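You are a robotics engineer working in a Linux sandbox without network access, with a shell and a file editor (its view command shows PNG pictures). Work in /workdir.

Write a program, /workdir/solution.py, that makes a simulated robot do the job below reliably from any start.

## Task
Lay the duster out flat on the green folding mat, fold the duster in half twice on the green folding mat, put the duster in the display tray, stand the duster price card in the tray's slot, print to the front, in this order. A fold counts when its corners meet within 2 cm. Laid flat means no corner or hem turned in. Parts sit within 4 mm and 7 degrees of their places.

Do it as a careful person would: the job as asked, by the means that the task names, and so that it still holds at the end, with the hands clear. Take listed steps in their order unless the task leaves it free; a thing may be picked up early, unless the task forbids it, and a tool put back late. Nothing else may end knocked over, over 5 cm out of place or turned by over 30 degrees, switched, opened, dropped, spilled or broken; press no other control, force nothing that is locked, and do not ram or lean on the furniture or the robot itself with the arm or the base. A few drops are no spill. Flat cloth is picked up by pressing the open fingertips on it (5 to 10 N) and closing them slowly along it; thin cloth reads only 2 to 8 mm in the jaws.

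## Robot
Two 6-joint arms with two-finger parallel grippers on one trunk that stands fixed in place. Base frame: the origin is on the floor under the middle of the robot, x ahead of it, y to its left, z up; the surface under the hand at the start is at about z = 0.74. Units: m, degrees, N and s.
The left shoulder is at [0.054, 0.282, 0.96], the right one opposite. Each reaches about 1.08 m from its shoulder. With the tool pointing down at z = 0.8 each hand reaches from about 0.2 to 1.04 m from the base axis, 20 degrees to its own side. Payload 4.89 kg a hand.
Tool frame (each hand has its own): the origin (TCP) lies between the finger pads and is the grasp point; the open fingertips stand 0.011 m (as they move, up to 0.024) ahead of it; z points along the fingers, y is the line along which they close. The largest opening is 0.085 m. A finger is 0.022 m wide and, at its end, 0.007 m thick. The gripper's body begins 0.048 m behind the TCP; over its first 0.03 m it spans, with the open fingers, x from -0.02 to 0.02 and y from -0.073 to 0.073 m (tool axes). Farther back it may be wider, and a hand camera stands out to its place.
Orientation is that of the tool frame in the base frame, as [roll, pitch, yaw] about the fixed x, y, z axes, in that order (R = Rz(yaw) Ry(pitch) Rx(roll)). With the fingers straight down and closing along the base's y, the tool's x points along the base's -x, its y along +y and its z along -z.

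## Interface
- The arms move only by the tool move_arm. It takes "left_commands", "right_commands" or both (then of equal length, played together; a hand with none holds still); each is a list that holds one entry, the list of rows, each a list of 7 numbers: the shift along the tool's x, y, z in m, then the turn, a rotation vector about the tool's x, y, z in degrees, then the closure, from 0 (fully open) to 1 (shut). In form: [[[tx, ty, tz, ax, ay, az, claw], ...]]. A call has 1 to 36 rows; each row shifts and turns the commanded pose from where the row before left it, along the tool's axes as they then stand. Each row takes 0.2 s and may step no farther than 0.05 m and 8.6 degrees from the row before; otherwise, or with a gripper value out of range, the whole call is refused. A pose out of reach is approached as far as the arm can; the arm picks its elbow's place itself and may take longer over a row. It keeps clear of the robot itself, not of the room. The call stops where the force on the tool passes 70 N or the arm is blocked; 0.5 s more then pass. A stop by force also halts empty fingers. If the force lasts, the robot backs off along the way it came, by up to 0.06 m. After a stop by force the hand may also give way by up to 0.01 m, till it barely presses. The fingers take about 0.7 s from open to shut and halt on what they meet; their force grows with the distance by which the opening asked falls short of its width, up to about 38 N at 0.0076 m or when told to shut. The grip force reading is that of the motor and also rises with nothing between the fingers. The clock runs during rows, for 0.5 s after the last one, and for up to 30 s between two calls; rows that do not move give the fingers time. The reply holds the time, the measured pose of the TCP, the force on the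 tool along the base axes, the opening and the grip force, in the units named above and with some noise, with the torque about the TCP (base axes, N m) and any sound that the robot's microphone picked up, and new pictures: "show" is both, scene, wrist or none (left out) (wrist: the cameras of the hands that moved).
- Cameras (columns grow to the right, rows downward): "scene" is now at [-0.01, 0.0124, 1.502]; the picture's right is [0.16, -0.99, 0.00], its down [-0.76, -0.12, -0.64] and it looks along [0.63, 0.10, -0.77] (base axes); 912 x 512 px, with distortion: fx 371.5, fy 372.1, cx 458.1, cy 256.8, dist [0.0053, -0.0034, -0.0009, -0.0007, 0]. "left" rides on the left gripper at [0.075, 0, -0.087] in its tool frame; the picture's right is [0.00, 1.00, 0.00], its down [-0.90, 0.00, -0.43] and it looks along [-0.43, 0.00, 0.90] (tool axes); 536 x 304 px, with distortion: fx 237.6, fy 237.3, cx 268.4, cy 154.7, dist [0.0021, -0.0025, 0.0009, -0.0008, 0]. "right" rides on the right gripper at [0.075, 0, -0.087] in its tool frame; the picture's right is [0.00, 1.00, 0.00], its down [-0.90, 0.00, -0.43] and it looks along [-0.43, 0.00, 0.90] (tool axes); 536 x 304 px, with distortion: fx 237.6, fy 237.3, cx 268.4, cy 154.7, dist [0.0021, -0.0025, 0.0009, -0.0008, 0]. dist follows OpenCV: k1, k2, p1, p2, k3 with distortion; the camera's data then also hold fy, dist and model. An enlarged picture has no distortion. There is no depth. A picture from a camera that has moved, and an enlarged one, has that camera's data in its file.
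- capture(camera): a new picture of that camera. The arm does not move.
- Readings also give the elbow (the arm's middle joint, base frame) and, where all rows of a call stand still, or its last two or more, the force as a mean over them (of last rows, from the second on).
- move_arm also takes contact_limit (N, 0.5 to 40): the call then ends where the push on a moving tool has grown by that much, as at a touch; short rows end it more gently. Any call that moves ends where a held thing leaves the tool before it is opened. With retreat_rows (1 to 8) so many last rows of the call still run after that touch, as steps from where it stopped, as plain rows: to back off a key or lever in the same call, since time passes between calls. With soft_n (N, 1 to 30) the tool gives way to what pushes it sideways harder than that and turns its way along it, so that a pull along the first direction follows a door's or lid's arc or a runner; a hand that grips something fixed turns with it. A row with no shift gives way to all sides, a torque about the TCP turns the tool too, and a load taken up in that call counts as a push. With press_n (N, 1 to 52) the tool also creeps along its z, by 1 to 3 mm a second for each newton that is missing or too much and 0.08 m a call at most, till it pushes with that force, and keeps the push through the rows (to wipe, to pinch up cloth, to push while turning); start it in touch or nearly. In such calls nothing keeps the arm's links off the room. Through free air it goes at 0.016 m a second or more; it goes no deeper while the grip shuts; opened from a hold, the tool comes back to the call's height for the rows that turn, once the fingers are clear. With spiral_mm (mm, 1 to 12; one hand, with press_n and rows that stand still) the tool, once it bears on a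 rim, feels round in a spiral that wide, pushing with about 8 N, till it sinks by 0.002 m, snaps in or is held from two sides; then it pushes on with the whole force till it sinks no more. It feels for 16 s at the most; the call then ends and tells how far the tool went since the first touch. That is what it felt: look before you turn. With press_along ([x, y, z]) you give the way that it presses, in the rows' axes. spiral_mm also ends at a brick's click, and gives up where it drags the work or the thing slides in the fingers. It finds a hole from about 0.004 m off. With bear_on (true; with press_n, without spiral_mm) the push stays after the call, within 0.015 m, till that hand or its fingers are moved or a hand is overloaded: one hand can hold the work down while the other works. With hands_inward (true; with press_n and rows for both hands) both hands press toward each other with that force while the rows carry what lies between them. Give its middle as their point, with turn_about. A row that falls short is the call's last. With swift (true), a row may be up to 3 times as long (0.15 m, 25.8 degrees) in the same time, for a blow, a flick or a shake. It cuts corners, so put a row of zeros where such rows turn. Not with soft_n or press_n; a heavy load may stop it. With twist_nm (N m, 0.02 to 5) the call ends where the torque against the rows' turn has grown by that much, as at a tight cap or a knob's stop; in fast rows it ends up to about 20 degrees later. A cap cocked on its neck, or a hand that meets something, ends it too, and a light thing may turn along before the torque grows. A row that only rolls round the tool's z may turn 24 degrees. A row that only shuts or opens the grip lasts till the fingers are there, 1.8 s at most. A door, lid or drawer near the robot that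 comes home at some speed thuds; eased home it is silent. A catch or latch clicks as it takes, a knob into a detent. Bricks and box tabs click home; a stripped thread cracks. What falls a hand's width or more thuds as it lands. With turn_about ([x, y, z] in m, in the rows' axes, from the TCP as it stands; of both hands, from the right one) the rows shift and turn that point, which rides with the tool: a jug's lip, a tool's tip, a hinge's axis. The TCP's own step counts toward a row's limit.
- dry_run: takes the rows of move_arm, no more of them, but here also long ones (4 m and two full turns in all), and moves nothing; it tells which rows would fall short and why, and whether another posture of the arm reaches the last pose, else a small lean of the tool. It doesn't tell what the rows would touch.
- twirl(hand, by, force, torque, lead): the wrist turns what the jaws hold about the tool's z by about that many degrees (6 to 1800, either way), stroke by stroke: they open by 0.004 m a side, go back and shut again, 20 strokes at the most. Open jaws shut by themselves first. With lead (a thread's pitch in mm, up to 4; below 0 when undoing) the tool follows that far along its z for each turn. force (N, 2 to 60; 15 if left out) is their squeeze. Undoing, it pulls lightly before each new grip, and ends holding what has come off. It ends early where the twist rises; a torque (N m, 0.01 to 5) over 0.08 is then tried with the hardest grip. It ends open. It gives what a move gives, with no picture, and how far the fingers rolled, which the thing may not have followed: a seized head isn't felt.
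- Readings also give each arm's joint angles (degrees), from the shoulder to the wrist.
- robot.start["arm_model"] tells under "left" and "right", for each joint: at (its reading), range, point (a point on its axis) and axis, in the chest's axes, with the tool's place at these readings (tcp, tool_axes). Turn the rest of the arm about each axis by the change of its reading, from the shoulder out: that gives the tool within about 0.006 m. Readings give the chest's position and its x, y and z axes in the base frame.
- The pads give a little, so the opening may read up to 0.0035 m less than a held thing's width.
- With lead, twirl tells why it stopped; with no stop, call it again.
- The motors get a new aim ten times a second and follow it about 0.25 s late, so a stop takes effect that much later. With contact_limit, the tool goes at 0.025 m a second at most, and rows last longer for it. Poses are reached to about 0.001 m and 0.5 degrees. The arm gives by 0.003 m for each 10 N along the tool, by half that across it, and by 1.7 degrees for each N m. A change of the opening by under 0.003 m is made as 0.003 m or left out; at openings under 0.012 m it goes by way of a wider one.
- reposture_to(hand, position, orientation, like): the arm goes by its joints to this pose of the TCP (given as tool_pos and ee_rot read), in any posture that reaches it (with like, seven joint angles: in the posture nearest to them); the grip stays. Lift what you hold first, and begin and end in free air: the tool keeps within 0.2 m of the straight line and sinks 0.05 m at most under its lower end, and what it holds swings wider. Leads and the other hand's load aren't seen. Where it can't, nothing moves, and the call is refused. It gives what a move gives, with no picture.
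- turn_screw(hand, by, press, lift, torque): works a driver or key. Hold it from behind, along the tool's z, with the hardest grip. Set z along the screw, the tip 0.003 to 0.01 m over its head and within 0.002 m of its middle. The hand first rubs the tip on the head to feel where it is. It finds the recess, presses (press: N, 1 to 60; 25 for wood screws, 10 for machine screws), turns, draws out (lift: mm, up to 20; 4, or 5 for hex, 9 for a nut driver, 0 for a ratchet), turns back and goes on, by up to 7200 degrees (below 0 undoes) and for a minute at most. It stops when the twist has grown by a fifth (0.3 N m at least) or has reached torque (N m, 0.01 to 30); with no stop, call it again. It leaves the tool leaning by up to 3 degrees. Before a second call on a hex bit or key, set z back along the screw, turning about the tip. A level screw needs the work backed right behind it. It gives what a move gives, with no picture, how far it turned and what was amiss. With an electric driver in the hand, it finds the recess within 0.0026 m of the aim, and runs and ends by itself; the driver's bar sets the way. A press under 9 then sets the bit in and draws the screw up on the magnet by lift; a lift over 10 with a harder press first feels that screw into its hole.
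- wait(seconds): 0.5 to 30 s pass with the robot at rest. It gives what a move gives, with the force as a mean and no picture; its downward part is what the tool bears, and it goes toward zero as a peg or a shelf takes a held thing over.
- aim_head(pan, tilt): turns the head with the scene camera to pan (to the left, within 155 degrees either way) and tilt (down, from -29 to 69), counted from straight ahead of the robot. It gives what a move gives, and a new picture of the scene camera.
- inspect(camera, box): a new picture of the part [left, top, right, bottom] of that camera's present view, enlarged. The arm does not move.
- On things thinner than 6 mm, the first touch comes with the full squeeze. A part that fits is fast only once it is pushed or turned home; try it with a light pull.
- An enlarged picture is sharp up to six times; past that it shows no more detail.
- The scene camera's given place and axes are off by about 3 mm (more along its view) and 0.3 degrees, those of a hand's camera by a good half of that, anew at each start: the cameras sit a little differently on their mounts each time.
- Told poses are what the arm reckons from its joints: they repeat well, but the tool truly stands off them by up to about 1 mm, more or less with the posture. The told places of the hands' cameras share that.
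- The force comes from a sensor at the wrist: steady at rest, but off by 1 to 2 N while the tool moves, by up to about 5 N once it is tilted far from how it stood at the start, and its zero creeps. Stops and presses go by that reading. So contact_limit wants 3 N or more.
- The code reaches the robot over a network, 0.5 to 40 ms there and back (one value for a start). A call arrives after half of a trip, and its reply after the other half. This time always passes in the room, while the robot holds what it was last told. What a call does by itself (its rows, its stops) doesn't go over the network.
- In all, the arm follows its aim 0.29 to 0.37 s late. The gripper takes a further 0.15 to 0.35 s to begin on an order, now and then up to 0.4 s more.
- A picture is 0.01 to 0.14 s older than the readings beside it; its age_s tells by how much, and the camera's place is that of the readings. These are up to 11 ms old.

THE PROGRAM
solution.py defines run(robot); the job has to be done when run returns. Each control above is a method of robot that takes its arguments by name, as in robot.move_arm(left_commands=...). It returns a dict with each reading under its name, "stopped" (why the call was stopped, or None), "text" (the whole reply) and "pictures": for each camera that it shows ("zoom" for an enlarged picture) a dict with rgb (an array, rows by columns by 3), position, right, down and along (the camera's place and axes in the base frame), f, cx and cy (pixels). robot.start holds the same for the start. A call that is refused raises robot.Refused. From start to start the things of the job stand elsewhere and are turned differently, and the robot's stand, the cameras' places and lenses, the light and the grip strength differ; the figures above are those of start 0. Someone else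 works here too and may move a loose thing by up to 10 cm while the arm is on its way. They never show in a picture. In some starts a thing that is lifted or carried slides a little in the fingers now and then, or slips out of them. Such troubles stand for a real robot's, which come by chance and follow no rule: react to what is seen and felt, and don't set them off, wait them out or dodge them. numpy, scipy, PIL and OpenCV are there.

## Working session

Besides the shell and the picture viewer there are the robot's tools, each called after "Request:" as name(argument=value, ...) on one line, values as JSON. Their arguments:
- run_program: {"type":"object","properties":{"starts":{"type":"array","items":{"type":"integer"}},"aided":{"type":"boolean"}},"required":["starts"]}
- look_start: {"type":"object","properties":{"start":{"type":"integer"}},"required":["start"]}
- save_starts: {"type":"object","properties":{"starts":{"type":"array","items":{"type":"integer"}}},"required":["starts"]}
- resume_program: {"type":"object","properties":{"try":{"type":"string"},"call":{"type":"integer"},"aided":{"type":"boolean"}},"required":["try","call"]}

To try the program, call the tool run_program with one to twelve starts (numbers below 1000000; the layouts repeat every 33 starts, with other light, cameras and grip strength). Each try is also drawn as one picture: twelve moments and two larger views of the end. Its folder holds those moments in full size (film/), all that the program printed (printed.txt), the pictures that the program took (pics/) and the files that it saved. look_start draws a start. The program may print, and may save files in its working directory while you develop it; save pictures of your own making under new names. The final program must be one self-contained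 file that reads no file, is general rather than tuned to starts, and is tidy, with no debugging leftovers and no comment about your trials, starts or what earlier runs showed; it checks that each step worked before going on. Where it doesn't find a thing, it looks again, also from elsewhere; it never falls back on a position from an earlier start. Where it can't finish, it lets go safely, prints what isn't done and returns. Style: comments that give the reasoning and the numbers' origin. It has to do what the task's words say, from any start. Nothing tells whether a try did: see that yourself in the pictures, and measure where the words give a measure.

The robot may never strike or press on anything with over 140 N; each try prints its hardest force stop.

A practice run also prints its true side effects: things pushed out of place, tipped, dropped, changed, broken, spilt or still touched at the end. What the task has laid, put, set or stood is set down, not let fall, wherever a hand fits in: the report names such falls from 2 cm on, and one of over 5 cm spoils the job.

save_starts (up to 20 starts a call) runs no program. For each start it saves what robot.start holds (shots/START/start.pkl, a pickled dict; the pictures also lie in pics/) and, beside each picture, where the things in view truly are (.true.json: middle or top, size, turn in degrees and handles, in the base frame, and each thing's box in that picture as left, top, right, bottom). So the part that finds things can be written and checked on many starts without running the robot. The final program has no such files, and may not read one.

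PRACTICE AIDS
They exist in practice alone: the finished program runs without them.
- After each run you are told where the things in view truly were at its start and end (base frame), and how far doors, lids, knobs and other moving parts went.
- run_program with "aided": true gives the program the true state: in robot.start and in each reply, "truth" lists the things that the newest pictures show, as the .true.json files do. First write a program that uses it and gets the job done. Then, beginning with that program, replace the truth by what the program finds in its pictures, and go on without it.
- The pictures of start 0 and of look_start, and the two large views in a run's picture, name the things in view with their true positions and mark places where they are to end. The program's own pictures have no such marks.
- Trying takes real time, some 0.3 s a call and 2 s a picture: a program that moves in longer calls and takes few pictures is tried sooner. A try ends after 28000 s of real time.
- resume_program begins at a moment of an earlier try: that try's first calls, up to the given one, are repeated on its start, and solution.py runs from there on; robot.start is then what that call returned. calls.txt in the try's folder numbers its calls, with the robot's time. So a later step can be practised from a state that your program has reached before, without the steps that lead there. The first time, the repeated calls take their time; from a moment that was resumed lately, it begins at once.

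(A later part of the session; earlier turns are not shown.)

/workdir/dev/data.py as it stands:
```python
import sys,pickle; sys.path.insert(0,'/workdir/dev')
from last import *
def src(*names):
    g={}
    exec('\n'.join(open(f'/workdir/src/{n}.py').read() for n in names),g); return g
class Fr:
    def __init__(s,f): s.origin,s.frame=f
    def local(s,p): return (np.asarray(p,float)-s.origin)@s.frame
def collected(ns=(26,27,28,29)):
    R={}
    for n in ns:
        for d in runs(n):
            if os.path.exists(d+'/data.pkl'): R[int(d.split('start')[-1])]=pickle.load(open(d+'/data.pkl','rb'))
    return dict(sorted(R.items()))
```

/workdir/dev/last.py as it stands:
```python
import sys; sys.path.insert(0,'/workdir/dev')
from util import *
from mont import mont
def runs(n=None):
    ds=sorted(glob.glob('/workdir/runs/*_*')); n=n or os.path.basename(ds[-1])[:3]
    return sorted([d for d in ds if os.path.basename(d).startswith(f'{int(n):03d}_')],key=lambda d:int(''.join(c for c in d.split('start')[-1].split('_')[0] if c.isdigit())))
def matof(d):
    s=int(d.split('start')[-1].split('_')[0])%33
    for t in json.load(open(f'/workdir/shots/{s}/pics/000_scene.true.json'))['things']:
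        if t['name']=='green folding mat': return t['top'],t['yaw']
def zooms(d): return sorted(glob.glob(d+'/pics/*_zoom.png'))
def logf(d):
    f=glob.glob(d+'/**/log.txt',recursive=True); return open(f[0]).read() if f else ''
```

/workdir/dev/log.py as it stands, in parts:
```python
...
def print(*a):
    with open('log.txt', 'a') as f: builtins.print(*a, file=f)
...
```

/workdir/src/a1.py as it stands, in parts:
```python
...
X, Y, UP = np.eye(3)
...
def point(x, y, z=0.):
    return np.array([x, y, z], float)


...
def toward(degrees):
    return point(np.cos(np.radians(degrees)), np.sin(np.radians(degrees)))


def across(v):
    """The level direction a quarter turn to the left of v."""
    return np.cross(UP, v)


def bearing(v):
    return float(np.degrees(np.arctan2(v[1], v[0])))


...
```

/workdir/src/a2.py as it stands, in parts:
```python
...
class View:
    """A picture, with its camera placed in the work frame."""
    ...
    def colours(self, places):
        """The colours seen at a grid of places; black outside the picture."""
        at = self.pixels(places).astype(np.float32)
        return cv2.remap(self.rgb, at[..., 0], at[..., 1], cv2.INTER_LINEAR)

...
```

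View /workdir/view/v.png

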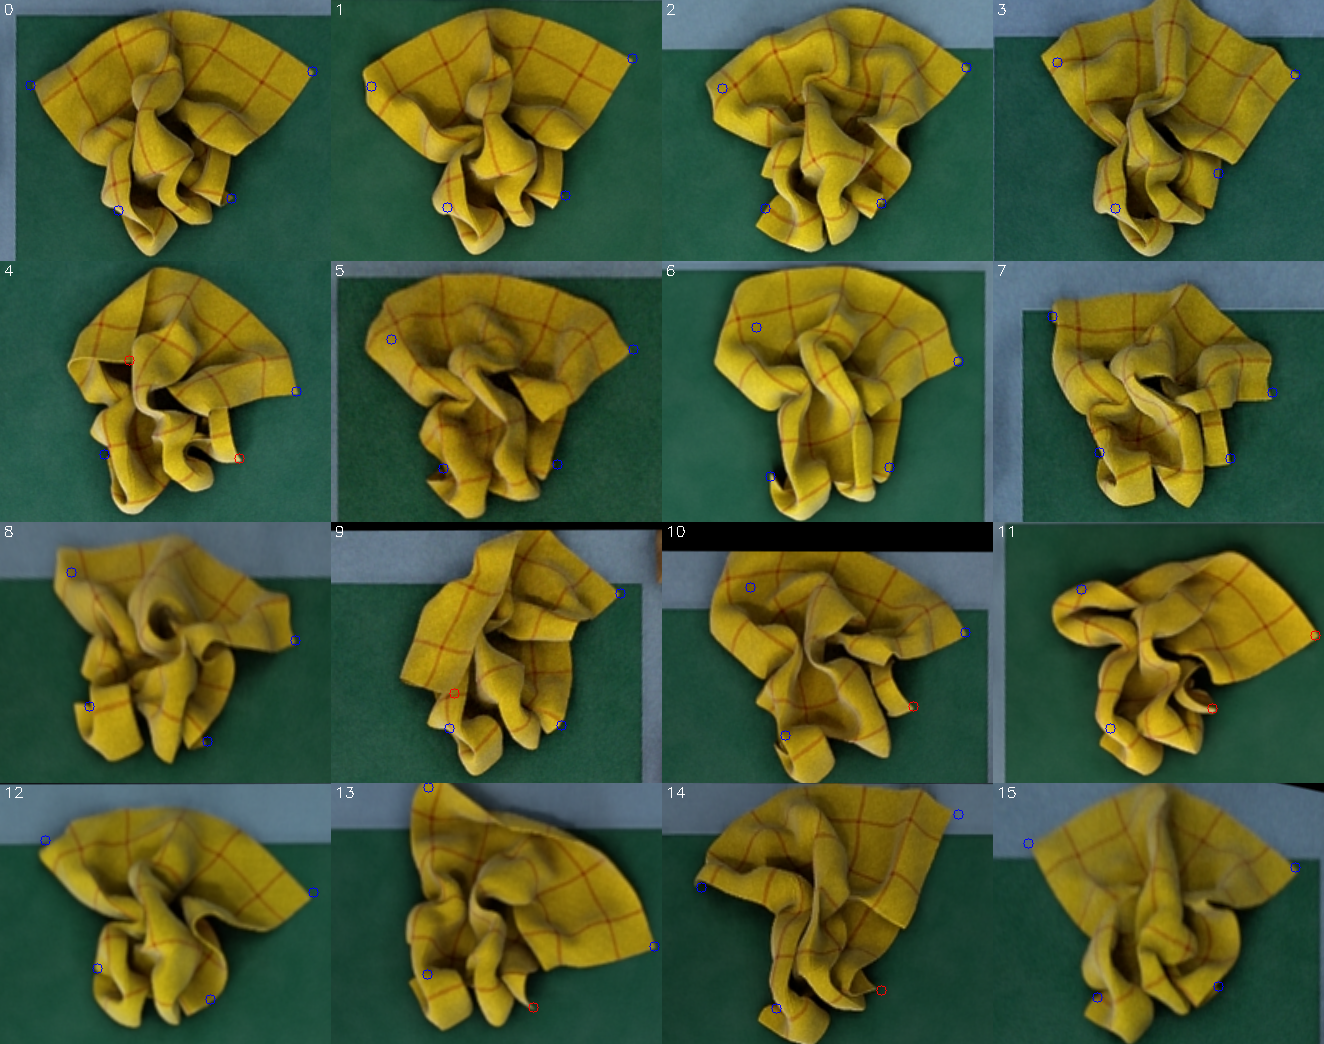

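View /workdir/view/v2.png

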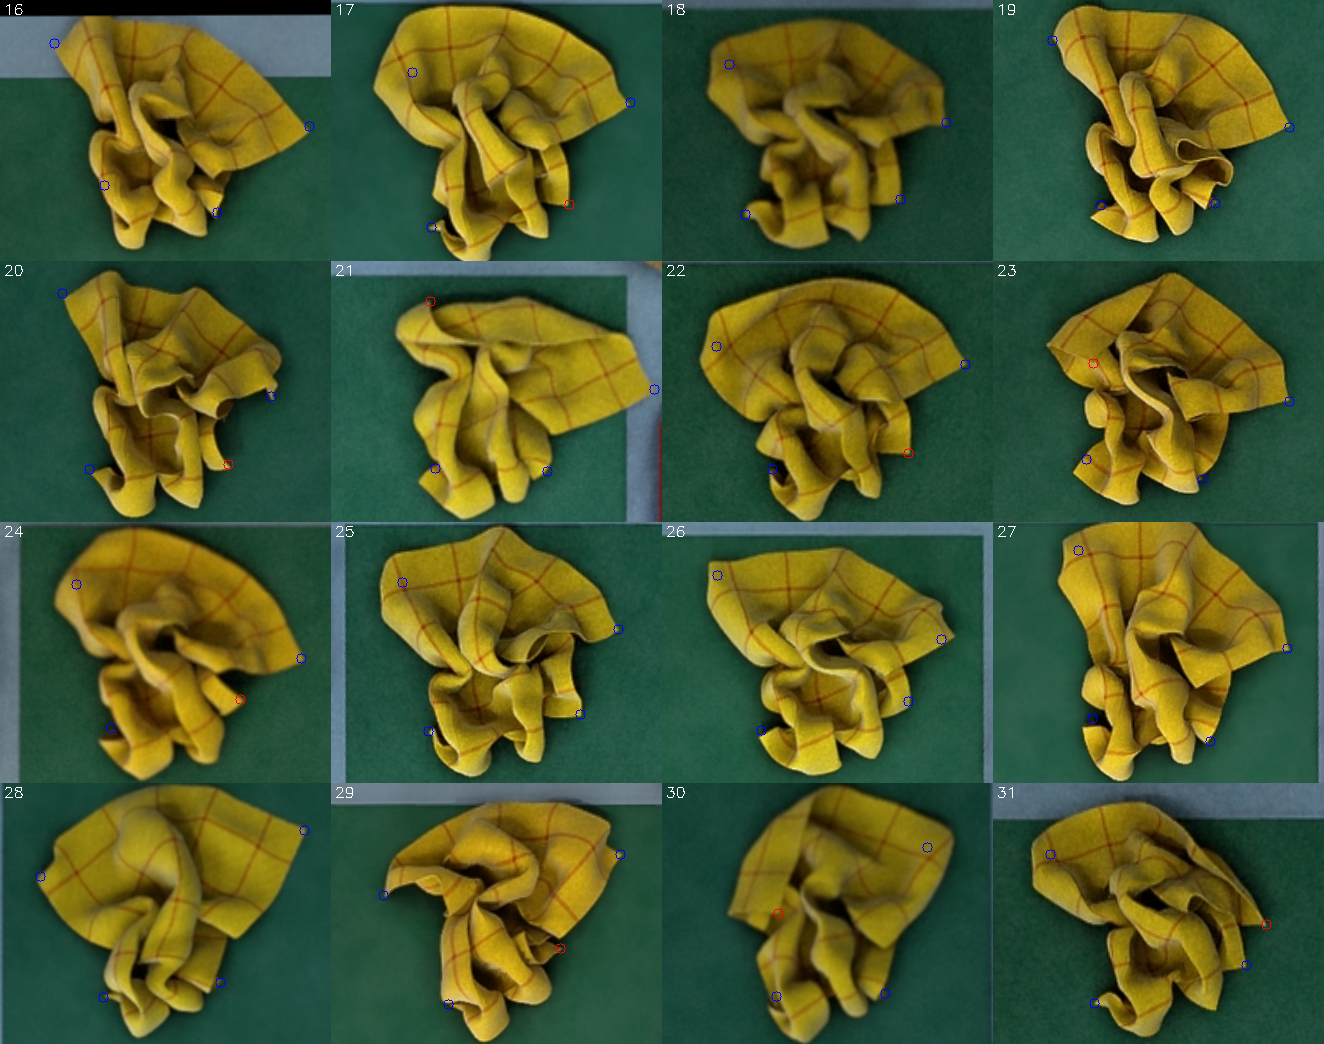

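```bash
cd /workdir/dev; cat m1.py d1.py d2.py d3.py d7.py e18.py
```

```text
import re
from collections import namedtuple

import cv2
import numpy as np
from scipy import ndimage, optimize
from scipy.spatial.transform import Rotation

HANDS = ('left', 'right')
SIDE = {'left': -1, 'right': 1}
UP = np.array([0., 0., 1.])
JAW = 0.085


def unit(v):
    return np.asarray(v, float) / max(np.linalg.norm(v), 1e-9)


def level(v):
    return np.array([v[0], v[1], 0.])


def toward(degrees):
    return np.array([np.cos(np.radians(degrees)), np.sin(np.radians(degrees)), 0.])


def bearing(v):
    return float(np.degrees(np.arctan2(v[1], v[0])))


def wrap(degrees):
    return (degrees + 180) % 360 - 180


# A place of a hand: the TCP, the bearing that its camera looks along (the fingers close across it),
# and the lean, a level vector in degrees that points the way the fingertips lean.
Pose = namedtuple('Pose', 'at heading lean', defaults=(np.zeros(3),))


def axes(pose):
    swing = Rotation.from_rotvec(np.radians(np.cross(pose.lean, UP)))
    return (swing * Rotation.from_euler('z', pose.heading, degrees=True)).as_matrix() @ np.diag([-1., 1., -1.])


def tip_length(opening):
    """How far the fingertips stand ahead of the TCP: they swing forward as they close."""
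    return float(np.interp(opening, [0, 0.03, 0.04, 0.06, JAW], [0.024, 0.0235, 0.0225, 0.019, 0.011]))


def on_tips(point, heading, lean=np.zeros(3), opening=0.):
    """The pose that has the middle of the fingertips over point and their lowest edge at its height."""
    tool = axes(Pose(point, heading, lean))
    edge = 0.011 * abs(tool[2, 0]) + (0.007 + opening / 2) * abs(tool[2, 1])
    return Pose(point - tip_length(opening) * tool[:, 2] + edge * UP, heading, lean)


class Arms:
    def __init__(self, robot):
        self.robot = robot
        self.now = robot.start
        self.closure = {h: float(np.clip(1 - self.width(h) / JAW, 0, 1)) if self.width(h) > 0.012 else 1. for h in HANDS}
        self.base = {'left': np.array([0.06, 0.42, 0.96]), 'right': np.array([0.06, -0.42, 0.96])}

    def at(self, hand):
        return np.array(self.now[hand + '_tool_pos'], float)

    def width(self, hand):
        return self.now[hand + '_grip_width']

    def force(self, hand):
        return np.array(self.now[hand + '_contact_force'], float)

    def holds(self, hand):
        return self.width(hand) > 0.0009

    def tool(self, hand):
        return Rotation.from_euler('xyz', self.now[hand + '_ee_rot'], degrees=True).as_matrix()

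    def tips(self, hand):
        return self.at(hand) + tip_length(self.width(hand)) * self.tool(hand)[:, 2]

    def pose(self, hand):
        tool = self.tool(hand)
        lean = unit(level(tool[:, 2])) * np.degrees(np.arccos(np.clip(-tool[2, 2], -1, 1)))
        upright = Rotation.from_rotvec(np.radians(np.cross(lean, UP))).inv().apply(tool[:, 0])
        return Pose(self.at(hand), bearing(-upright), lean)

    def plane(self, hand, point):
        """Bearing of the plane that the arm's long links swing in; the wrist is 0.134 m to its inner side."""
        d = level(point - self.base[hand])
        return bearing(d) - SIDE[hand] * np.degrees(np.arcsin(0.134 / max(np.linalg.norm(d), 0.2)))

    def stretch(self, hand, pose):
        """Distance from shoulder to wrist; the two long links span 0.817 m at the most."""
        along = axes(pose)[:, 2]
        wrist = pose.at - 0.242 * along
        normal = toward(self.plane(hand, wrist) + 90)
        d = wrist - self.base[hand] + 0.1 * unit(np.cross(normal, along))
        return float(np.linalg.norm(d - (d @ normal) * normal))

    def twist(self, hand, pose):
        """About the reading of the last joint, which stops at 175 degrees either way."""
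        return wrap(pose.heading - self.plane(hand, pose.at - 0.242 * axes(pose)[:, 2]))

    def reach(self, hand, point, heading, lean=np.zeros(3), opening=0., square=False, most=42):
        out = unit(level(point - self.base[hand]))
        if square:
            out = toward(heading) * np.sign(out @ toward(heading))
        for extra in np.arange(0, 70, 1.5):
            pose = on_tips(point, heading, lean + extra * out, opening)
            if np.linalg.norm(pose.lean) > most:
                break
            if self.stretch(hand, pose) < 0.797:
                return pose
        return None

    def rows(self, ways, step, count):
        now = {h: self.pose(h) for h in ways}
        rows, ends = {h: [] for h in ways}, []
        for leg in zip(*ways.values()):
            goal = dict(zip(ways, leg))
            turn = {h: wrap(goal[h].heading - now[h].heading) for h in ways}
            for h in ways:
                turn[h] += 360 * round((self.twist(h, goal[h]) - self.twist(h, now[h]) - turn[h]) / 360)
            n = max([count] + [int(np.ceil(max(np.linalg.norm(goal[h].at - now[h].at) / step,
                                               np.hypot(turn[h], np.linalg.norm(goal[h].lean - now[h].lean)) / 8)))
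                               for h in ways])
            for h in ways:
                a, b = now[h], goal[h]
                track = [axes(Pose(None, a.heading + turn[h] * k / n, a.lean + (b.lean - a.lean) * k / n))
                         for k in range(n + 1)]
                rows[h] += [[*(p.T @ (b.at - a.at) / n), *Rotation.from_matrix(p.T @ q).as_rotvec(degrees=True)]
                            for p, q in zip(track, track[1:])]
            now = goal
            ends.append(len(rows[h]))
        return rows, ends

    def send(self, rows, **options):
        commands = {h + '_commands': [[[float(x) for x in row] for row in rows[h]]] for h in rows}
        self.now = self.robot.move_arm(**commands, **options)
        for h in rows:
            self.closure[h] = rows[h][-1][6]
        return self.now['stopped']

    def move(self, ways, step=0.04, opening=None, count=1, rest=0, carrying=False, **options):
        for _ in range(4):
            rows, ends = self.rows(ways, step, count)
            for h in ways:
                closure = self.closure[h] if opening is None else 1 - opening / JAW
                rows[h] = [row + [closure] for row in rows[h] + [[0.] * 6] * rest]
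            for first in range(0, ends[-1] + rest, 36):
                stopped = self.send({h: rows[h][first:first + 36] for h in ways}, **options)
                if stopped:
                    break
            if not stopped or carrying or 'left the tool' not in stopped:
                break
            done = first + int(re.search(r'row (\d+)', stopped).group(1))
            ways = {h: [p for p, end in zip(ways[h], ends) if end >= min(done, ends[-1])] for h in ways}
        miss = max(np.linalg.norm(self.at(h) - ways[h][-1].at) for h in ways)
        if stopped or miss > 0.008: print('MOVE', (stopped or '')[:80], round(miss, 3))
        return not stopped and miss < 0.012

    def grip(self, hands, openings, **options):
        rows = {h: [[0.0004 * (-1) ** k, 0, 0, 0, 0, 0, 1 - o / JAW] for k, o in enumerate(openings)] for h in hands}
        return self.send(rows, **options)

    def raised(self, hand, by):
        pose = self.pose(hand)
        return pose._replace(at=pose.at + by * UP)

    def pull(self):
        line = unit(self.at('right') - self.at('left'))
        return float((self.force('left') - self.force('right')) @ line / 2)
import builtins,time
np.set_printoptions(precision=3,suppress=True,linewidth=200)
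def print(*a):
    with open('log.txt','a') as f: builtins.print(*a,file=f)
KEY=[0.6879,0.6194,0.5483,0.5367,0.615,0.6611,0.6908,0.507,0.503,0.5389,0.5223,0.6351]
def variant(robot): return int(np.argmin(abs(np.array(KEY)-robot.start['left_tool_pos'][0])))
def truth(rep):
    t=rep['truth']
    if isinstance(t,dict): t=t['things']
    return {x['name']:x for x in t}
def pix(pic,P):
    d=np.array(P,float)-pic['position']; z=d@pic['along']
    return np.stack([pic['cx']+pic['f']*(d@pic['right'])/z,pic['cy']+pic.get('fy',pic['f'])*(d@pic['down'])/z],-1)
class Stop(Exception): pass
class Dev(Arms):
    def __init__(s,robot):
        Arms.__init__(s,robot); s.scene=robot.start['pictures']['scene']; s.T=truth(robot.start)
        m=s.T['green folding mat']; s.o=np.array(m['top']); s.eu=toward(m['yaw']); s.ev=toward(m['yaw']+90); s.M=np.array([s.eu,s.ev,UP]).T
    def W(s,u,v,z=0.): return s.o+s.M@np.array([u,v,z])
    def U(s,p): return (np.array(p)-s.o)@s.M
    def F(s,p,z=0.): return np.array([p[0],p[1],s.o[2]+z])
    def snap(s,tag='',p=None,size=0.66):
        p=s.o if p is None else np.array(p)
        u,v=pix(s.scene,p); a=s.scene['f']*size/2/((p-s.scene['position'])@s.scene['along'])
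        z=s.robot.inspect(camera='scene',box=[int(u-a),int(v-a*0.56),int(u+a),int(v+a*0.56)])
        d=truth(z)['duster']; s.d=d; s.oc=np.array(d['own_corners']); o=s.U(s.oc)
        print(tag,'open',d['lies_open'],'top',round(d['top_z']-0.742,3),*(o*1000).round().astype(int),(np.linalg.norm(o-np.roll(o,1,0),axis=1)*1000).round().astype(int))
    def park(s): s.move({'left':[Pose(np.array([0.55,0.5,1.0]),s.pose('left').heading*0)],'right':[Pose(np.array([0.5,-0.35,1.0]),0)]},step=0.048)
    def head(s,h,p,a,end=None):
        t=s.twist(h,Pose(p,a)); t2=t if end is None else t+wrap(s.twist(h,Pose(p,end))-t)
        return a if max(abs(t),abs(t2))<135 else wrap(a+180)
    def take(s,P,heads,op=0.065,F=5,tilt=0,end=None):
        todo=list(P); P=dict(P); out={}
        for k in range(3):
            for h in todo:
                out[h]=s.reach(h,s.F(P[h],0.002),s.head(h,P[h],heads[h],end and end[h]),toward(heads[h])*tilt,op,square=True)
                if out[h] is None: raise Stop('reach')
            up=lambda h,z:out[h]._replace(at=out[h].at+z*UP)
            s.move({h:[up(h,0.08 if k==0 else 0.03),up(h,0.025),up(h,0.008),up(h,0)] for h in todo},opening=op)
            st=s.grip(todo,[op]*4+list(np.linspace(op,0,9)[1:])+[0]*4,press_n=F)
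            for j in range(2):
                if st or max(s.width(h) for h in todo)>0.007: st=s.grip(todo,[0]*6,press_n=F)
            s.move({h:[s.raised(h,0.02)] for h in todo})
            print('take',k,[s.width(h) for h in HANDS])
            todo=[h for h in todo if not s.holds(h)]
            if not todo: return {h:out[h].heading for h in P}
            op=max(op,0.075)
            for h in todo: P[h]=P[h]+toward(heads[h])*0.003
        raise Stop('grip')
    def carry(s,pts,heads,leans=None,step=0.035,**kw):
        ways={h:[s.reach(h,q[h],heads[h],leans[h] if leans else np.zeros(3)) for q in pts] for h in HANDS}
        if any(p is None for w in ways.values() for p in w): raise Stop('carry reach')
        s.move(ways,step=step,carrying=True,**kw)
        if not all(s.holds(h) for h in HANDS): raise Stop('slip')
    def tauten(s,T,most):
        for i in range(14):
            f=s.pull(); d=s.tips('right')-s.tips('left'); L=np.linalg.norm(d)
            if f>T-0.4 or L>most: break
            e=0.007 if f<0.7 else 0.003
            s.move({h:[s.pose(h)._replace(at=s.at(h)+SIDE[h]*unit(d)*e/2)] for h in HANDS},rest=2,carrying=True)
        print(' taut',i,round(L,3),round(f,1))
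        return L
    def wipe(s,P,Q,heads,F=4):
        a={};b={}
        for h in P:
            hd=s.head(h,P[h],heads[h]); far=max(P[h],Q[h],key=lambda p:np.linalg.norm(level(p-s.base[h])))
            r=s.reach(h,s.F(far),hd)
            if r is None: raise Stop('wipe reach')
            a[h]=on_tips(s.F(P[h],0.003),hd,r.lean); b[h]=on_tips(s.F(Q[h],0.003),hd,r.lean)
        s.move({h:[a[h]._replace(at=a[h].at+z*UP) for z in(0.06,0.02,0.006,0)] for h in P},opening=0)
        n=int(max(np.linalg.norm(level(Q[h]-P[h])) for h in P)/0.005)+1
        rows={}
        for h in P:
            d=s.tool(h).T@(b[h].at-a[h].at)
            rows[h]=[[*(d*0.005),0,0,0,1]]*5+[[*(d/n),0,0,0,1]]*n+[[*(d*0.005),0,0,0,1]]*2
        s.send(rows,press_n=F)
        s.move({h:[s.raised(h,0.07)] for h in P})
    def pair(s,c,w,n=None):
        n=s.eu if n is None else n
        return {h:c+SIDE[h]*n*w/2 for h in HANDS}
    def lay(s,d=0.016,T=3,du=0.025,vend=0.135,roll=0,relax=0,drop=0.0):
        oc=np.array(s.T['duster']['own_corners']); yaw=bearing(s.eu)
        heads={'left':5+yaw,'right':192+yaw}
        got=s.take({h:oc[i]+d*toward(heads[h]) for h,i in(('left',3),('right',2))},heads,end={h:bearing(-s.ev-SIDE[h]*s.eu) for h in HANDS})
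        end={h:bearing(-s.ev-SIDE[h]*s.eu)+got[h]-heads[h] for h in HANDS}
        at=lambda v,z,w:s.pair(s.W(du,v,z),w)
        s.carry([{h:s.tips(h)+0.08*UP for h in HANDS}],got)
        s.carry([at(-0.05,0.36,0.25),at(-0.28,0.36,0.265)],end,step=0.04)
        w=s.tauten(T,0.32)
        s.carry([at(-0.28,0.06,w),at(-0.15,0.03,w)],end,step=0.04)
        s.carry([at(vend-0.03,0.025+drop,w),at(vend,0.002+drop,w-relax)],end,{h:s.ev*roll for h in HANDS},step=0.03)
        s.grip(HANDS,[0.05]*3)
        s.move({h:[s.raised(h,0.08)] for h in HANDS})
    def fold(s,O,w,heads,leans,v0,free,T=2,xd=0.24,hd=0.15,inset=0.016,top=0.006):
        at=lambda v,z:s.pair(O+v*s.ev+z*UP,w)
        c=(s.tips('left')+s.tips('right'))/2; e=np.cross(UP,unit(level(s.tips('right')-s.tips('left'))))
        now={h:s.pose(h) for h in HANDS}
        s.carry([{h:s.F(s.tips(h)+e*x,z) for h in HANDS} for x,z in((0.04,0.12),(0.08,0.25),(0.07,0.345))],{h:now[h].heading for h in HANDS},{h:now[h].lean for h in HANDS})
        s.carry([at(v0,0.345)],heads,leans)
        w=s.tauten(T,w+0.04)
        s.carry([at(v0,0.10),at(v0+0.12,0.08),at(xd-0.06,0.11),at(xd,hd)] if v0<-0.08 else [at(v0,0.31),at(0.02,0.285),at(0.09,0.245),at(0.17,0.19),at(xd,hd)],heads,leans,step=0.03)
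        s.snap('hang'); dst=free(w)
        Q={h:s.F(dst[h])+(s.ev-SIDE[h]*s.eu)*inset/2**.5 for h in HANDS}
        pt=lambda x,z:{h:Q[h]+s.ev*x+z*UP for h in HANDS}
        s.carry([pt(0.14,0.125),pt(0.045,0.04)],heads,leans,step=0.025,show='wrist')
        s.carry([pt(0.012,top+0.008),pt(0,top)],heads,leans,step=0.015)
        s.grip(HANDS,[0.04]*2); s.move({h:[s.raised(h,0.1)] for h in HANDS})
def spin(v,deg): return Rotation.from_euler('z',deg,degrees=True).apply(v)
class Dev2(Dev):
    def slide(s,paths,heads,F=4,z=0.003,opening=0,pace=0.006):
        a={}
        for h in paths:
            hd=s.head(h,paths[h][0],heads[h]); far=max(paths[h],key=lambda p:np.linalg.norm(level(p-s.base[h])))
            r=s.reach(h,s.F(far),hd)
            if r is None: raise Stop('wipe reach')
            a[h]=on_tips(s.F(paths[h][0],z),hd,r.lean,opening)
        s.move({h:[a[h]._replace(at=a[h].at+z*UP) for z in(0.06,0.02,0.006,0)] for h in a},opening=opening)
        cum={h:np.r_[0,np.cumsum(np.linalg.norm(np.diff(np.array(paths[h])[:,:2],axis=0),axis=1))] for h in a}
        n=min(29,int(max(c[-1] for c in cum.values())/pace)+1); rows={}; c=1-opening/JAW
        for h in a:
            P=np.array(paths[h]); t=np.linspace(0,len(P)-1,n+1); Q=np.stack([np.interp(t,range(len(P)),P[:,i]) for i in(0,1)]+[0*t],1)
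            D=np.diff(Q,axis=0)@s.tool(h); e=unit(D[0]+1e-6)*0.0002
            rows[h]=[[*e,0,0,0,c]]*(5 if F else 0)+[[*d,0,0,0,c] for d in D]+[[*e,0,0,0,c]]*2
        st=s.send(rows,**(dict(press_n=F) if F else {}))
        if st: print('SLIDE',st[:80])
        s.move({h:[s.raised(h,0.07)] for h in a})
    def taut2(s,T,most):
        for i in range(10):
            f=s.pull(); d=s.tips('right')-s.tips('left'); L=np.linalg.norm(d)
            if abs(f-T)<0.8 or (f<T and L>most): break
            e=0.006 if f<0.5 else 0.003 if f<T else -min(0.01,0.002+(f-T)*0.001)
            s.move({h:[s.pose(h)._replace(at=s.at(h)+SIDE[h]*unit(d)*e/2)] for h in HANDS},rest=2,carrying=True)
        print(' taut',i,round(L,3),round(f,1))
        return L
    def flat(s):
        eu,ev=s.eu,s.ev; s.lay(roll=30); s.snap('laid'); back=0.045
        inw={h:bearing(ev-SIDE[h]*eu) for h in HANDS}
        oc=s.oc; P={h:oc[i]+(ev*0.03-SIDE[h]*eu*0.02) for h,i in(('left',0),('right',1))}
        s.wipe(P,{h:P[h]-ev*back+SIDE[h]*eu*0.004 for h in HANDS},inw); s.snap('back')
        oc=s.oc; P={h:oc[i]-(ev+SIDE[h]*eu)*0.009 for h,i in(('left',3),('right',2))}
        s.wipe(P,{h:P[h]+ev*(back-0.02)+SIDE[h]*eu*0.008 for h in HANDS},{h:bearing(-ev-SIDE[h]*eu) for h in HANDS}); s.park(); s.snap('ears')
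    def flip(s,src,dst,yaw=45,rel='plain',z=0.006,tilt=0,vee=0,short=0.03,d=0.019,T=1.5,back=0):
        src={h:s.F(src[h]) for h in HANDS}; dst={h:s.F(dst[h]) for h in HANDS}
        n=unit(src['right']-src['left']); e=np.cross(UP,n); hd={h:bearing(e-SIDE[h]*n) for h in HANDS}
        got=s.take({h:src[h]+toward(hd[h])*d for h in HANDS},hd,tilt=max(tilt,vee*1.4),end={h:hd[h]+SIDE[h]*yaw for h in HANDS})
        n2=unit(dst['right']-dst['left']); e2=np.cross(UP,n2); c0=s.F((s.tips('left')+s.tips('right'))/2); w=np.linalg.norm(s.tips('left')-s.tips('right'))
        c1=(dst['left']+dst['right'])/2-e2*short; D=np.linalg.norm(c1-c0); l0={h:s.pose(h).lean for h in HANDS}
        l1={h:-SIDE[h]*n2*vee-e2*back for h in HANDS}
        def way(list_,w):
            ways={h:[] for h in HANDS}
            for x,zz,k in list_:
                c=c0+(c1-c0)*x/D+zz*UP; P=s.pair(c,w-0.02*yaw/90*k*(not s.tt),unit(n+(n2-n)*k))
                for h in HANDS: ways[h].append(s.reach(h,P[h],got[h]+k*(SIDE[h]*yaw+wrap(bearing(n2)-bearing(n))),l0[h]+(l1[h]-l0[h])*k))
            if any(p is None for w in ways.values() for p in w): raise Stop('carry reach')
            return ways
        s.tt=False
        s.move(way([(0.015,0.045,0),(0.075,0.10,0.5),(0.15,0.11,1)],w),step=0.025,carrying=True)
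        w=s.taut2(T,w+0.015); s.tt=True
        if not all(s.holds(h) for h in HANDS): raise Stop('slip')
        s.move(way([(D-0.07,z+0.045,1),(D-0.025,z+0.01,1),(D,z,1)],w),step=0.02,carrying=True,rest=1)
        s.snap('land'); print('hands',*[(s.U(s.tips(h))*1000).round() for h in HANDS],[s.width(h) for h in HANDS])
        s.grip(HANDS,[0.04]*3)
        if rel=='sweep': s.move({h:[s.pose(h)._replace(at=s.at(h)+e2*0.06)] for h in HANDS},step=0.012)
        s.move({h:[s.raised(h,0.1)] for h in HANDS}); s.park()
    def gaps(s,*pairs): print('GAPS',*[(s.U(s.oc[a])*1000-s.U(s.oc[b])*1000).round().astype(int) for a,b in pairs],'spread',np.max(np.linalg.norm(s.oc[:,None]-s.oc,axis=2)).round(3))
    def hull(s,dirn): cs=np.array(s.d['corners']); return cs[np.argmax(cs@dirn)]
class Dev3(Dev2):
    def take(s,P,heads,op=0.065,F=5,tilt=0,end=None,again=None):
        todo=list(P); P=dict(P); out={}
        for k in range(3):
            for h in todo:
                out[h]=s.reach(h,s.F(P[h],0.002),s.head(h,P[h],heads[h],end and end[h]),toward(heads[h])*tilt,op,square=True)
                if out[h] is None: raise Stop('reach')
            up=lambda h,z:out[h]._replace(at=out[h].at+z*UP)
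            s.move({h:[up(h,0.08 if k==0 else 0.03),up(h,0.025),up(h,0.008),up(h,0)] for h in todo},opening=op)
            st=s.grip(todo,[op]*4+list(np.linspace(op,0,9)[1:])+[0]*4,press_n=F)
            for j in range(2):
                if st or max(s.width(h) for h in todo)>0.009: st=s.grip(todo,[0]*6,press_n=F)
            s.move({h:[s.raised(h,0.012)] for h in todo})
            print('take',k,[s.width(h) for h in HANDS])
            todo=[h for h in todo if not s.holds(h)]
            if not todo: return {h:out[h].heading for h in P}
            op=max(op,0.075)
            for h in todo: P[h]=P[h]+toward(heads[h])*0.012
        raise Stop('grip')
    def flat(s,du=0.0):
        eu,ev=s.eu,s.ev; s.lay(roll=30,du=du); s.oc=s.true(); back=0.045
        inw={h:bearing(ev-SIDE[h]*eu) for h in HANDS}
        oc=s.oc; P={h:oc[i]+(ev*0.03-SIDE[h]*eu*0.02) for h,i in(('left',0),('right',1))}
        s.wipe(P,{h:P[h]-ev*back+SIDE[h]*eu*0.004 for h in HANDS},inw); s.oc=s.true()
        oc=s.oc; P={h:oc[i]-(ev+SIDE[h]*eu)*0.009 for h,i in(('left',3),('right',2))}
        s.wipe(P,{h:P[h]+ev*(back-0.02)+SIDE[h]*eu*0.008 for h in HANDS},{h:bearing(-ev-SIDE[h]*eu) for h in HANDS}); s.park(); s.snap('ears')
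    def true(s):
        s.snap('.'); return s.oc
    def flip(s,src,dst,z=0.006,vee=0,short=0.06,d=0.019,T=1.2,drag=None,side=0,back=0,tilt=0):
        src={h:s.F(src[h]) for h in HANDS}; D0=dst() 
        n=unit(src['right']-src['left']); e=np.cross(UP,n); sg=np.sign(e@(D0['left']-src['left'])); e=e*sg; hd={h:bearing(e-SIDE[h]*n) for h in HANDS}
        got=s.take({h:src[h]+toward(hd[h])*d for h in HANDS},hd,tilt=max(tilt,vee*1.4))
        c0=s.F((s.tips('left')+s.tips('right'))/2); w=np.linalg.norm(s.tips('left')-s.tips('right'))
        def way(cs,w,nn,lean):
            ways={h:[s.reach(h,s.pair(c,w,nn)[h],got[h]+wrap(bearing(nn)-bearing(n)),lean[h]) for c in cs] for h in HANDS}
            if any(p is None for w in ways.values() for p in w): raise Stop('carry reach')
            return ways
        l0={h:-SIDE[h]*n*vee for h in HANDS}
        if drag is None: s.move(way([c0+e*x+zz*UP for x,zz in((0.025,0.04),(0.075,0.09),(0.12,0.10))],w,n,l0),step=0.025,carrying=True)
        else:
            n1=s.ev; s.move(way([c0+0.05*UP,(c0+drag)/2+0.04*UP],w,n,l0),step=0.025,carrying=True)
            w=s.taut2(T,w+0.015); s.move(way([drag],w,n1,l0),step=0.02,carrying=True); s.snap('hang')
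        w=s.taut2(T,w+0.015); dst={h:s.F(p) for h,p in dst().items()}
        n2=unit(dst['right']-dst['left']); e2=np.cross(UP,n2)*sg; c1=(dst['left']+dst['right'])/2-e2*short+n2*side
        if not all(s.holds(h) for h in HANDS): raise Stop('slip')
        s.move(way([c1-e2*x+(z+zz)*UP for x,zz in((0.115,0.095),(0.07,0.045),(0.025,0.01),(0,0))],w,n2,{h:-SIDE[h]*n2*vee-e2*back for h in HANDS}),step=0.02,carrying=True,rest=1)
        print('hands',*[(s.U(s.tips(h))*1000).round() for h in HANDS],[s.width(h) for h in HANDS])
        s.grip(HANDS,[0.04]*3)
        s.move({h:[s.raised(h,0.1)] for h in HANDS}); s.park()
    def nudge(s,P,G,heads,F,vee=0,n=None):
        a={}
        for h in P:
            hd=s.head(h,P[h],heads[h]); far=max(P[h],P[h]+G[h],key=lambda p:np.linalg.norm(level(p-s.base[h])))
            r=s.reach(h,s.F(far),hd,-SIDE[h]*n*vee if vee else np.zeros(3))
            if r is None: raise Stop('wipe reach')
            a[h]=on_tips(s.F(P[h],0.006),hd,r.lean)
        s.move({h:[a[h]._replace(at=a[h].at+z*UP) for z in(0.06,0.02,0.006,0)] for h in P},opening=0)
        k=int(max(np.linalg.norm(level(G[h])) for h in P)/0.005)+2; rows={}
        for h in P:
            d=s.tool(h).T@level(G[h]); e=unit(d+1e-6)*0.0002
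            rows[h]=[[*e,0,0,0,1]]*5+[[*(d/k),0,0,0,1]]*k+[[*e,0,0,0,1]]*2
        s.send(rows,press_n=F); s.move({h:[s.raised(h,0.07)] for h in P}); s.park()
class Dev7(Dev6):
    def drape(s,c,e,w,n,got,leans,z0=0.,op=0.04,low=0.008,roll=0):
        at=lambda x,z:s.pair(c+e*x+(z+z0)*UP,w,n)
        s.carry([at(0.01,0.155),at(0.05,0.115),at(0.11,0.06)],got,leans,step=0.02)
        s.carry([at(0.155,0.022),at(0.178,low)],got,{h:leans[h]+e*roll for h in HANDS},step=0.02)
        s.grip(HANDS,[op]*3); s.move({h:[s.raised(h,0.1)] for h in HANDS}); s.park()
    def mid1(s,stag,op=0.055,F=7,d=0.014,u0=-0.01,vc=-0.02,T=2,roll=15):
        eu,ev=s.eu,s.ev; oc=s.oc; a=(oc[0]+oc[3])/2; b=(oc[1]+oc[2])/2; n=unit(level(b-a)); hd={h:bearing(-SIDE[h]*n) for h in HANDS}
        end={h:bearing(-SIDE[h]*ev) for h in HANDS}; off=np.cross(UP,n)*stag/2
        got=s.take({'left':a+n*d+off,'right':b-n*d+off},hd,op=op,F=F,end=end); w=np.linalg.norm(s.tips('left')-s.tips('right')); c=s.F((a+b)/2)
        s.carry([s.pair(c+0.185*UP,w,n)],got,step=0.025); w=s.taut2(T,w+0.02); turn=wrap(bearing(ev)-bearing(n)); c1=s.W(u0,vc)
        ways={h:[s.reach(h,s.pair(c+(c1-c)*t+0.185*UP,w,spin(n,turn*t))[h],got[h]+turn*t) for t in np.linspace(0,1,7)[1:]] for h in HANDS}
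        s.move(ways,step=0.025,carrying=True,rest=3); got={h:got[h]+turn for h in HANDS}; w=s.taut2(T,w+0.01)
        s.drape(c1,eu,w,ev,got,{h:0*eu for h in HANDS},roll=-roll); s.snap('fold1'); s.gaps((3,0),(2,1))
    def pinch2(s,spec,F):
        # spec: hand -> (point, heading, lean, opening, shift while closing)
        out={}
        for h,(P,hd,le,op,sh,z) in spec.items():
            out[h]=on_tips(s.F(P,z),s.head(h,P,hd),le,op)
        up=lambda h,z:out[h]._replace(at=out[h].at+z*UP)
        s.move({h:[up(h,0.08)] for h in spec})
        s.send({h:[[0]*6+[1-spec[h][3]/JAW]]*2 for h in spec})
        s.move({h:[up(h,0.025),up(h,0.008),up(h,0)] for h in spec})
        rows={}
        for h,(P,hd,le,op,sh,z) in spec.items():
            d=s.tool(h).T@sh/10; w=lambda k:np.array([0.0003*(-1)**k,0,0])
            rows[h]=[[*w(k),0,0,0,1-op/JAW] for k in range(6)]+[[*(w(k)+d*(k>0)),0,0,0,1-op*max(0,1-(k+1)/10)/JAW] for k in range(11)]+[[*w(k+1),0,0,0,1] for k in range(3)]
        st=s.send(rows,press_n=F)
        if st or max(s.width(h) for h in spec)>0.016: print('again',st,[s.width(h) for h in spec]); s.grip(list(spec),[0]*6,press_n=F)
        w0=[s.width(h) for h in spec]; z=[round(float(s.U(s.tips(h))[2]),4) for h in spec]
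        s.move({h:[s.raised(h,0.012)] for h in spec}); print('pinch2',w0,z,[s.width(h) for h in spec])
        if not all(s.holds(h) for h in spec): raise Stop('pinch2')
        return {h:out[h].heading for h in spec}
    def card(s):
        h='right'; s.move({h:[on_tips(s.W(0.3,0.1,0.2),bearing(-s.eu))]},opening=0.03,show='wrist')
        c=truth(s.now)['duster price card']; ce=np.array(c['centre']); t=truth(robot0.start)['tray']; slot=np.array(t['top'])+s.ev*0.115; slot[2]=0.79
        top=np.array([ce[0],ce[1],0.818]); hd=c['yaw']+180; p=on_tips(top-0.02*UP,hd)
        s.move({h:[p._replace(at=p.at+0.05*UP)]},show='wrist',rest=2); s.move({h:[p]},step=0.02); s.grip([h],[0.015,0.005,0,0,0]); print('card',s.width(h),s.force(h))
        s.move({h:[s.raised(h,0.07)]},step=0.015,carrying=True,show='wrist',rest=2); print('lifted',s.width(h),s.force(h),truth(s.now).get('duster price card'))
        q=on_tips(slot+0.052*UP,bearing(-s.eu)); s.move({h:[q._replace(at=q.at+0.025*UP),q._replace(at=q.at+0.006*UP)]},step=0.02,carrying=True,show='wrist',rest=2)
        s.robot.inspect(camera=h,box=[168,40,368,240]); print('over',truth(s.now).get('duster price card'),slot)
        s.move({h:[q._replace(at=q.at-0.04*UP)]},step=0.003,contact_limit=4,carrying=True,show='wrist'); print('depth',round(q.at[2]-s.at(h)[2],4),s.force(h),s.now['stopped'])
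        s.grip([h],[0.02]*3); s.move({h:[s.raised(h,0.08)]},show='wrist',rest=2); print('end',truth(s.now).get('duster price card'))
V=[(12,20,5,0.055,7),(12,10,4,0.055,7),(12,30,6,0.055,7),(16,20,7,0.055,7),(16,10,5,0.055,7),(16,0,-9,0.055,7),
   (8,20,3,0.055,7),(20,20,8,0.055,7),(12,20,5,0.045,10),(16,20,7,0.065,7),(24,10,2,0.055,7),(12,20,7,0.055,4)]
def go(s,k):
    eu,ev=s.eu,s.ev; stag,a,e_,op,F=V[k]; print(k,V[k],'re',k%3)
    s.flat(); s.mid1(0,roll=20)
    oc=s.oc; A=(oc[0]+oc[1])/2; B=(oc[2]+oc[3])/2; m=unit(level(oc[1]+oc[2]-oc[0]-oc[3])); n=-np.cross(UP,m)
    g=n*(stag/1000-(B-A)@n); s.slide({'left':[B+n*0.022,B+n*0.022+g]},{'left':bearing(n)},F=3,z=0.005,opening=op,pace=0.003); s.park(); s.snap('stag'); s.gaps((3,0),(2,1))
    oc=s.oc; A=(oc[0]+oc[1])/2; apex=0.158+(stag/2000 if k%2 else 0)
    L=(A+n*(e_/1000+0.011*np.cos(np.radians(a))),bearing(n),n*a,op,0*n,0.002); ar=20 if a<15 else 10
    got=s.pinch2({'left':L,'right':(A+n*(apex-0.018),bearing(-n),-n*ar,0.055,0*n,0.005)},F)
    w=np.linalg.norm(s.tips('left')-s.tips('right')); c=s.F((s.tips('left')+s.tips('right'))/2); le={'left':n*max(a,14),'right':-n*14}
    s.carry([s.pair(c+0.06*UP,w,n)],got,le,step=0.02,show='wrist'); w=s.taut2(1.2,w+0.015)
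    c1=s.W(s.U(c)[0],0.085); s.carry([s.pair(c+0.185*UP,w,n),s.pair(c1+0.185*UP,w,eu)],got,le,step=0.025,rest=3); s.snap('hang'); print('w',round(w,3),[s.width(h) for h in HANDS])
    s.drape(c1,-ev,w,eu,got,le,low=0.012,roll=-20); s.snap('fold2'); s.gaps((3,0),(2,0),(1,0))
    if s.spread()>0.05: return
    a=s.hull(-eu-ev); b=s.hull(eu-ev); cs=np.array(s.d['corners']); print('hull',s.U(a),s.U(b)); P={'left':a,'right':b}; r=k%3; le={h:-SIDE[h]*eu*14 for h in HANDS}
    if r==0: spec={h:(P[h]-SIDE[h]*eu*0.02+ev*0.0,bearing(-SIDE[h]*eu),le[h]+ev*10,0.045,ev*0.022,0.004) for h in HANDS}
    if r==1: spec={h:(P[h]+unit(ev-SIDE[h]*eu)*0.022,bearing(ev-SIDE[h]*eu),unit(ev-SIDE[h]*eu)*12,0.075,0*ev,0.004) for h in HANDS}
    if r==2: spec={h:(P[h]-SIDE[h]*eu*0.02+ev*0.008,bearing(-SIDE[h]*eu),le[h]+ev*15,0.045,0*ev,0.004) for h in HANDS}
    got=s.pinch2(spec,7)
    w=np.linalg.norm(s.tips('left')-s.tips('right')); c=s.F((s.tips('left')+s.tips('right'))/2); c1=s.W(0.339,0.035)
    s.carry([s.pair(c+ev*x+z*UP,w) for x,z in((0.03,0.08),(0.08,0.16),(0.1,0.22))]+[s.pair(c1-ev*0.02+0.22*UP,w)],got,le,step=0.025); w=s.taut2(1,w+0.01); s.snap('lifted',s.W(0.3,0))
    s.carry([s.pair(c1-ev*0.01+0.17*UP,w)],got,le,step=0.02)
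    s.drape(c1,-ev,w,eu,got,le,low=0.014,op=0.03); s.snap('tray',s.W(0.3,0)); s.gaps((3,0),(2,0),(1,0))
def run(robot):
    global robot0; robot0=robot
    s=Dev7(robot); t=time.time(); k=variant(robot)
    try: go(s,k)
    except Stop as e:
        print('STOPPED',e); s.grip(HANDS,[0.04]*3); s.move({h:[s.raised(h,0.1)] for h in HANDS}); s.park(); s.snap('end')
    print('t',s.now['t'],'real',round(time.time()-t))
```

```bash
cd /workdir/dev; cat > v3.py <<'E'
from data import *
globals().update(src('a1','a2'))
import matplotlib
E
python3 -c "import matplotlib" 2>&1; cat > v3.py <<'E'
from data import *
globals().update(src('a1','a2'))
# chroma scatter: x = g/r, y = b/r
im=np.zeros((700,900,3),np.uint8); S={}
for s,D in collected().items():
    F=Fr(D['frame']); T={}
    for k in D:
        if k!='frame': T={**D[k]['truth'],**T}
    def add(n,tag,P):
        if tag in D: S.setdefault(n,[]).append(cv2.GaussianBlur(View(D[tag]['pic'],F).colours(P),(0,0),0.8).reshape(-1,3))
    def grid(c,a,b,n=25): g=np.linspace(-1,1,n); return c+g[None,:,None]*a+g[:,None,None]*b
    c=F.local(T['duster']['centre']); add('cloth','surveyzoom',grid(c,X*0.035,Y*0.05,50))
    add('mat','surveyzoom',grid(point(0,-0.16),X*0.15,Y*0.01)); add('table','survey',grid(point(-0.22,-0.1),X*0.008,Y*0.05))
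    add('tray','survey',grid(point(0.339,-0.03,0.002),X*0.08,Y*0.08)); add('tray','slot0',grid(point(0.38,0.02,0.002),X*0.02,Y*0.02))
    st=T['card stand']; c=F.local(st['centre']); a=toward(st['yaw']-bearing(D['frame'][1][:,0])); 
    if 'cardzoom' in D: add('wood','cardzoom',grid(c+0.008*UP+across(a)*0.011,a*0.045,across(a)*0.003,12)); add('wood','cardzoom',grid(c+0.008*UP-across(a)*0.011,a*0.045,across(a)*0.003,12))
    if s>10 and s not in(13,24,15): add('card','face',grid(point(0.339,0.061,0.06),X*0.04,UP*0.004,12))
    if s==0: print(st, T['display tray'], T['tray'])
col=dict(cloth=(0,200,255),mat=(0,160,0),table=(255,160,100),tray=(0,0,255),wood=(120,120,255),card=(255,255,255))
for n,v in S.items():
    v=np.concatenate(v); v=v[v.sum(1)>0]; t=v.sum(1); x=v[:,0]/t; y=v[:,2]/t
    print(n,'g/r',np.percentile(v[:,1]/(v[:,0]+.5),[0.5,5,50,95,99.5]).round(2),'b/g',np.percentile(v[:,2]/(v[:,1]+.5),[0.5,5,50,95,99.5]).round(2),'r',np.percentile(v[:,0],[0.5,5,50,95]).round())
    im[np.clip(699-y*1300,0,699).astype(int),np.clip(x*1000,0,899).astype(int)]=col[n]
cv2.imwrite('/workdir/view/v.png',im)
E
python3 v3.py
```

```text
Traceback (most recent call last):
  File "<string>", line 1, in <module>
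    import matplotlib
ModuleNotFoundError: No module named 'matplotlib'
{'name': 'card stand', 'centre': [0.641, -0.089, 0.752], 'size': [0.12, 0.05, 0.024], 'yaw': -139.0, 'tilt': 0, 'foot_top_z': [0.74, 0.764]} {'name': 'display tray', 'centre': [0.502, 0.001, 0.765], 'size': [0.22, 0.232, 0.05], 'yaw': -135.0, 'tilt': 0, 'foot_top_z': [0.74, 0.79]} {'name': 'tray', 'top': [0.497, 0.005, 0.744], 'size': [0.214, 0.214], 'yaw': -135.0}
cloth g/r [0.44 0.61 0.81 0.88 0.91] b/g [0.02 0.06 0.19 0.43 0.55] r [  6.  29.  92. 151.]
mat g/r [2.01 2.08 2.29 2.58 2.73] b/g [0.69 0.72 0.78 0.84 0.87] r [19. 21. 28. 34.]
table g/r [1.11 1.14 1.21 1.28 1.32] b/g [1.04 1.07 1.12 1.2  1.22] r [56. 64. 80. 97.]
tray g/r [0.08 0.1  0.15 0.42 0.48] b/g [0.61 0.69 0.83 1.01 1.08] r [ 63.  76. 101. 135.]
wood g/r [0.56 0.65 0.72 0.79 0.87] b/g [0.1  0.32 0.41 0.51 0.59] r [  2.  37.  76. 115.]
card g/r [0.71 0.93 0.99 1.04 1.05] b/g [0.   0.   0.01 0.02 0.21] r [ 95. 124. 149. 184.]
```

View /workdir/view/v.png

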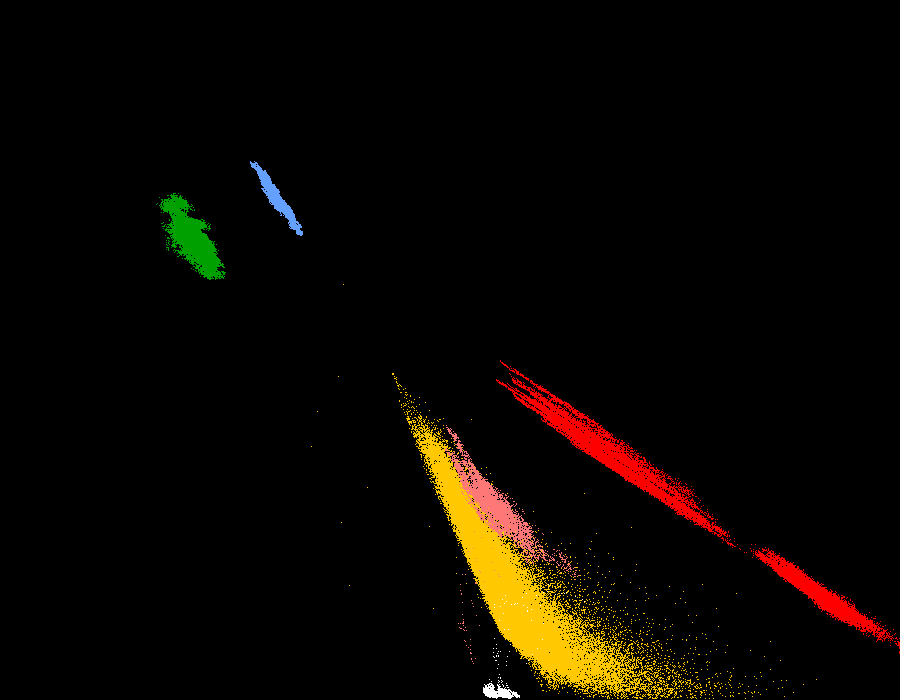

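```bash
cd /workdir; grep -rl "left the tool" runs --include=log.txt | wc -l; grep -r -E "STOPPED slip" runs --include=log.txt | cut -c1-100 | tail -40; grep -r -h -B2 -A3 "STOPPED slip" runs/02[0-5]* --include=log.txt | cut -c1-200 | tail -70; ls runs | wc -l; cat runs/025_start0/printed.txt | tail -5 | cut -c1-300
```

```text
46
runs/016_start264/log.txt:STOPPED slip
runs/016_start165/log.txt:STOPPED slip
runs/016_start66/log.txt:STOPPED slip
runs/016_start132/log.txt:STOPPED slip
runs/016_start297/log.txt:STOPPED slip
runs/016_start363/log.txt:STOPPED slip
runs/016_start396/log.txt:STOPPED slip
runs/016_start330/log.txt:STOPPED slip
runs/016_start33/log.txt:STOPPED slip
runs/016_start231/log.txt:STOPPED slip
runs/016_start198/log.txt:STOPPED slip
runs/016_start99/log.txt:STOPPED slip
196cat: runs/025_start0/printed.txt: No such file or directory
```

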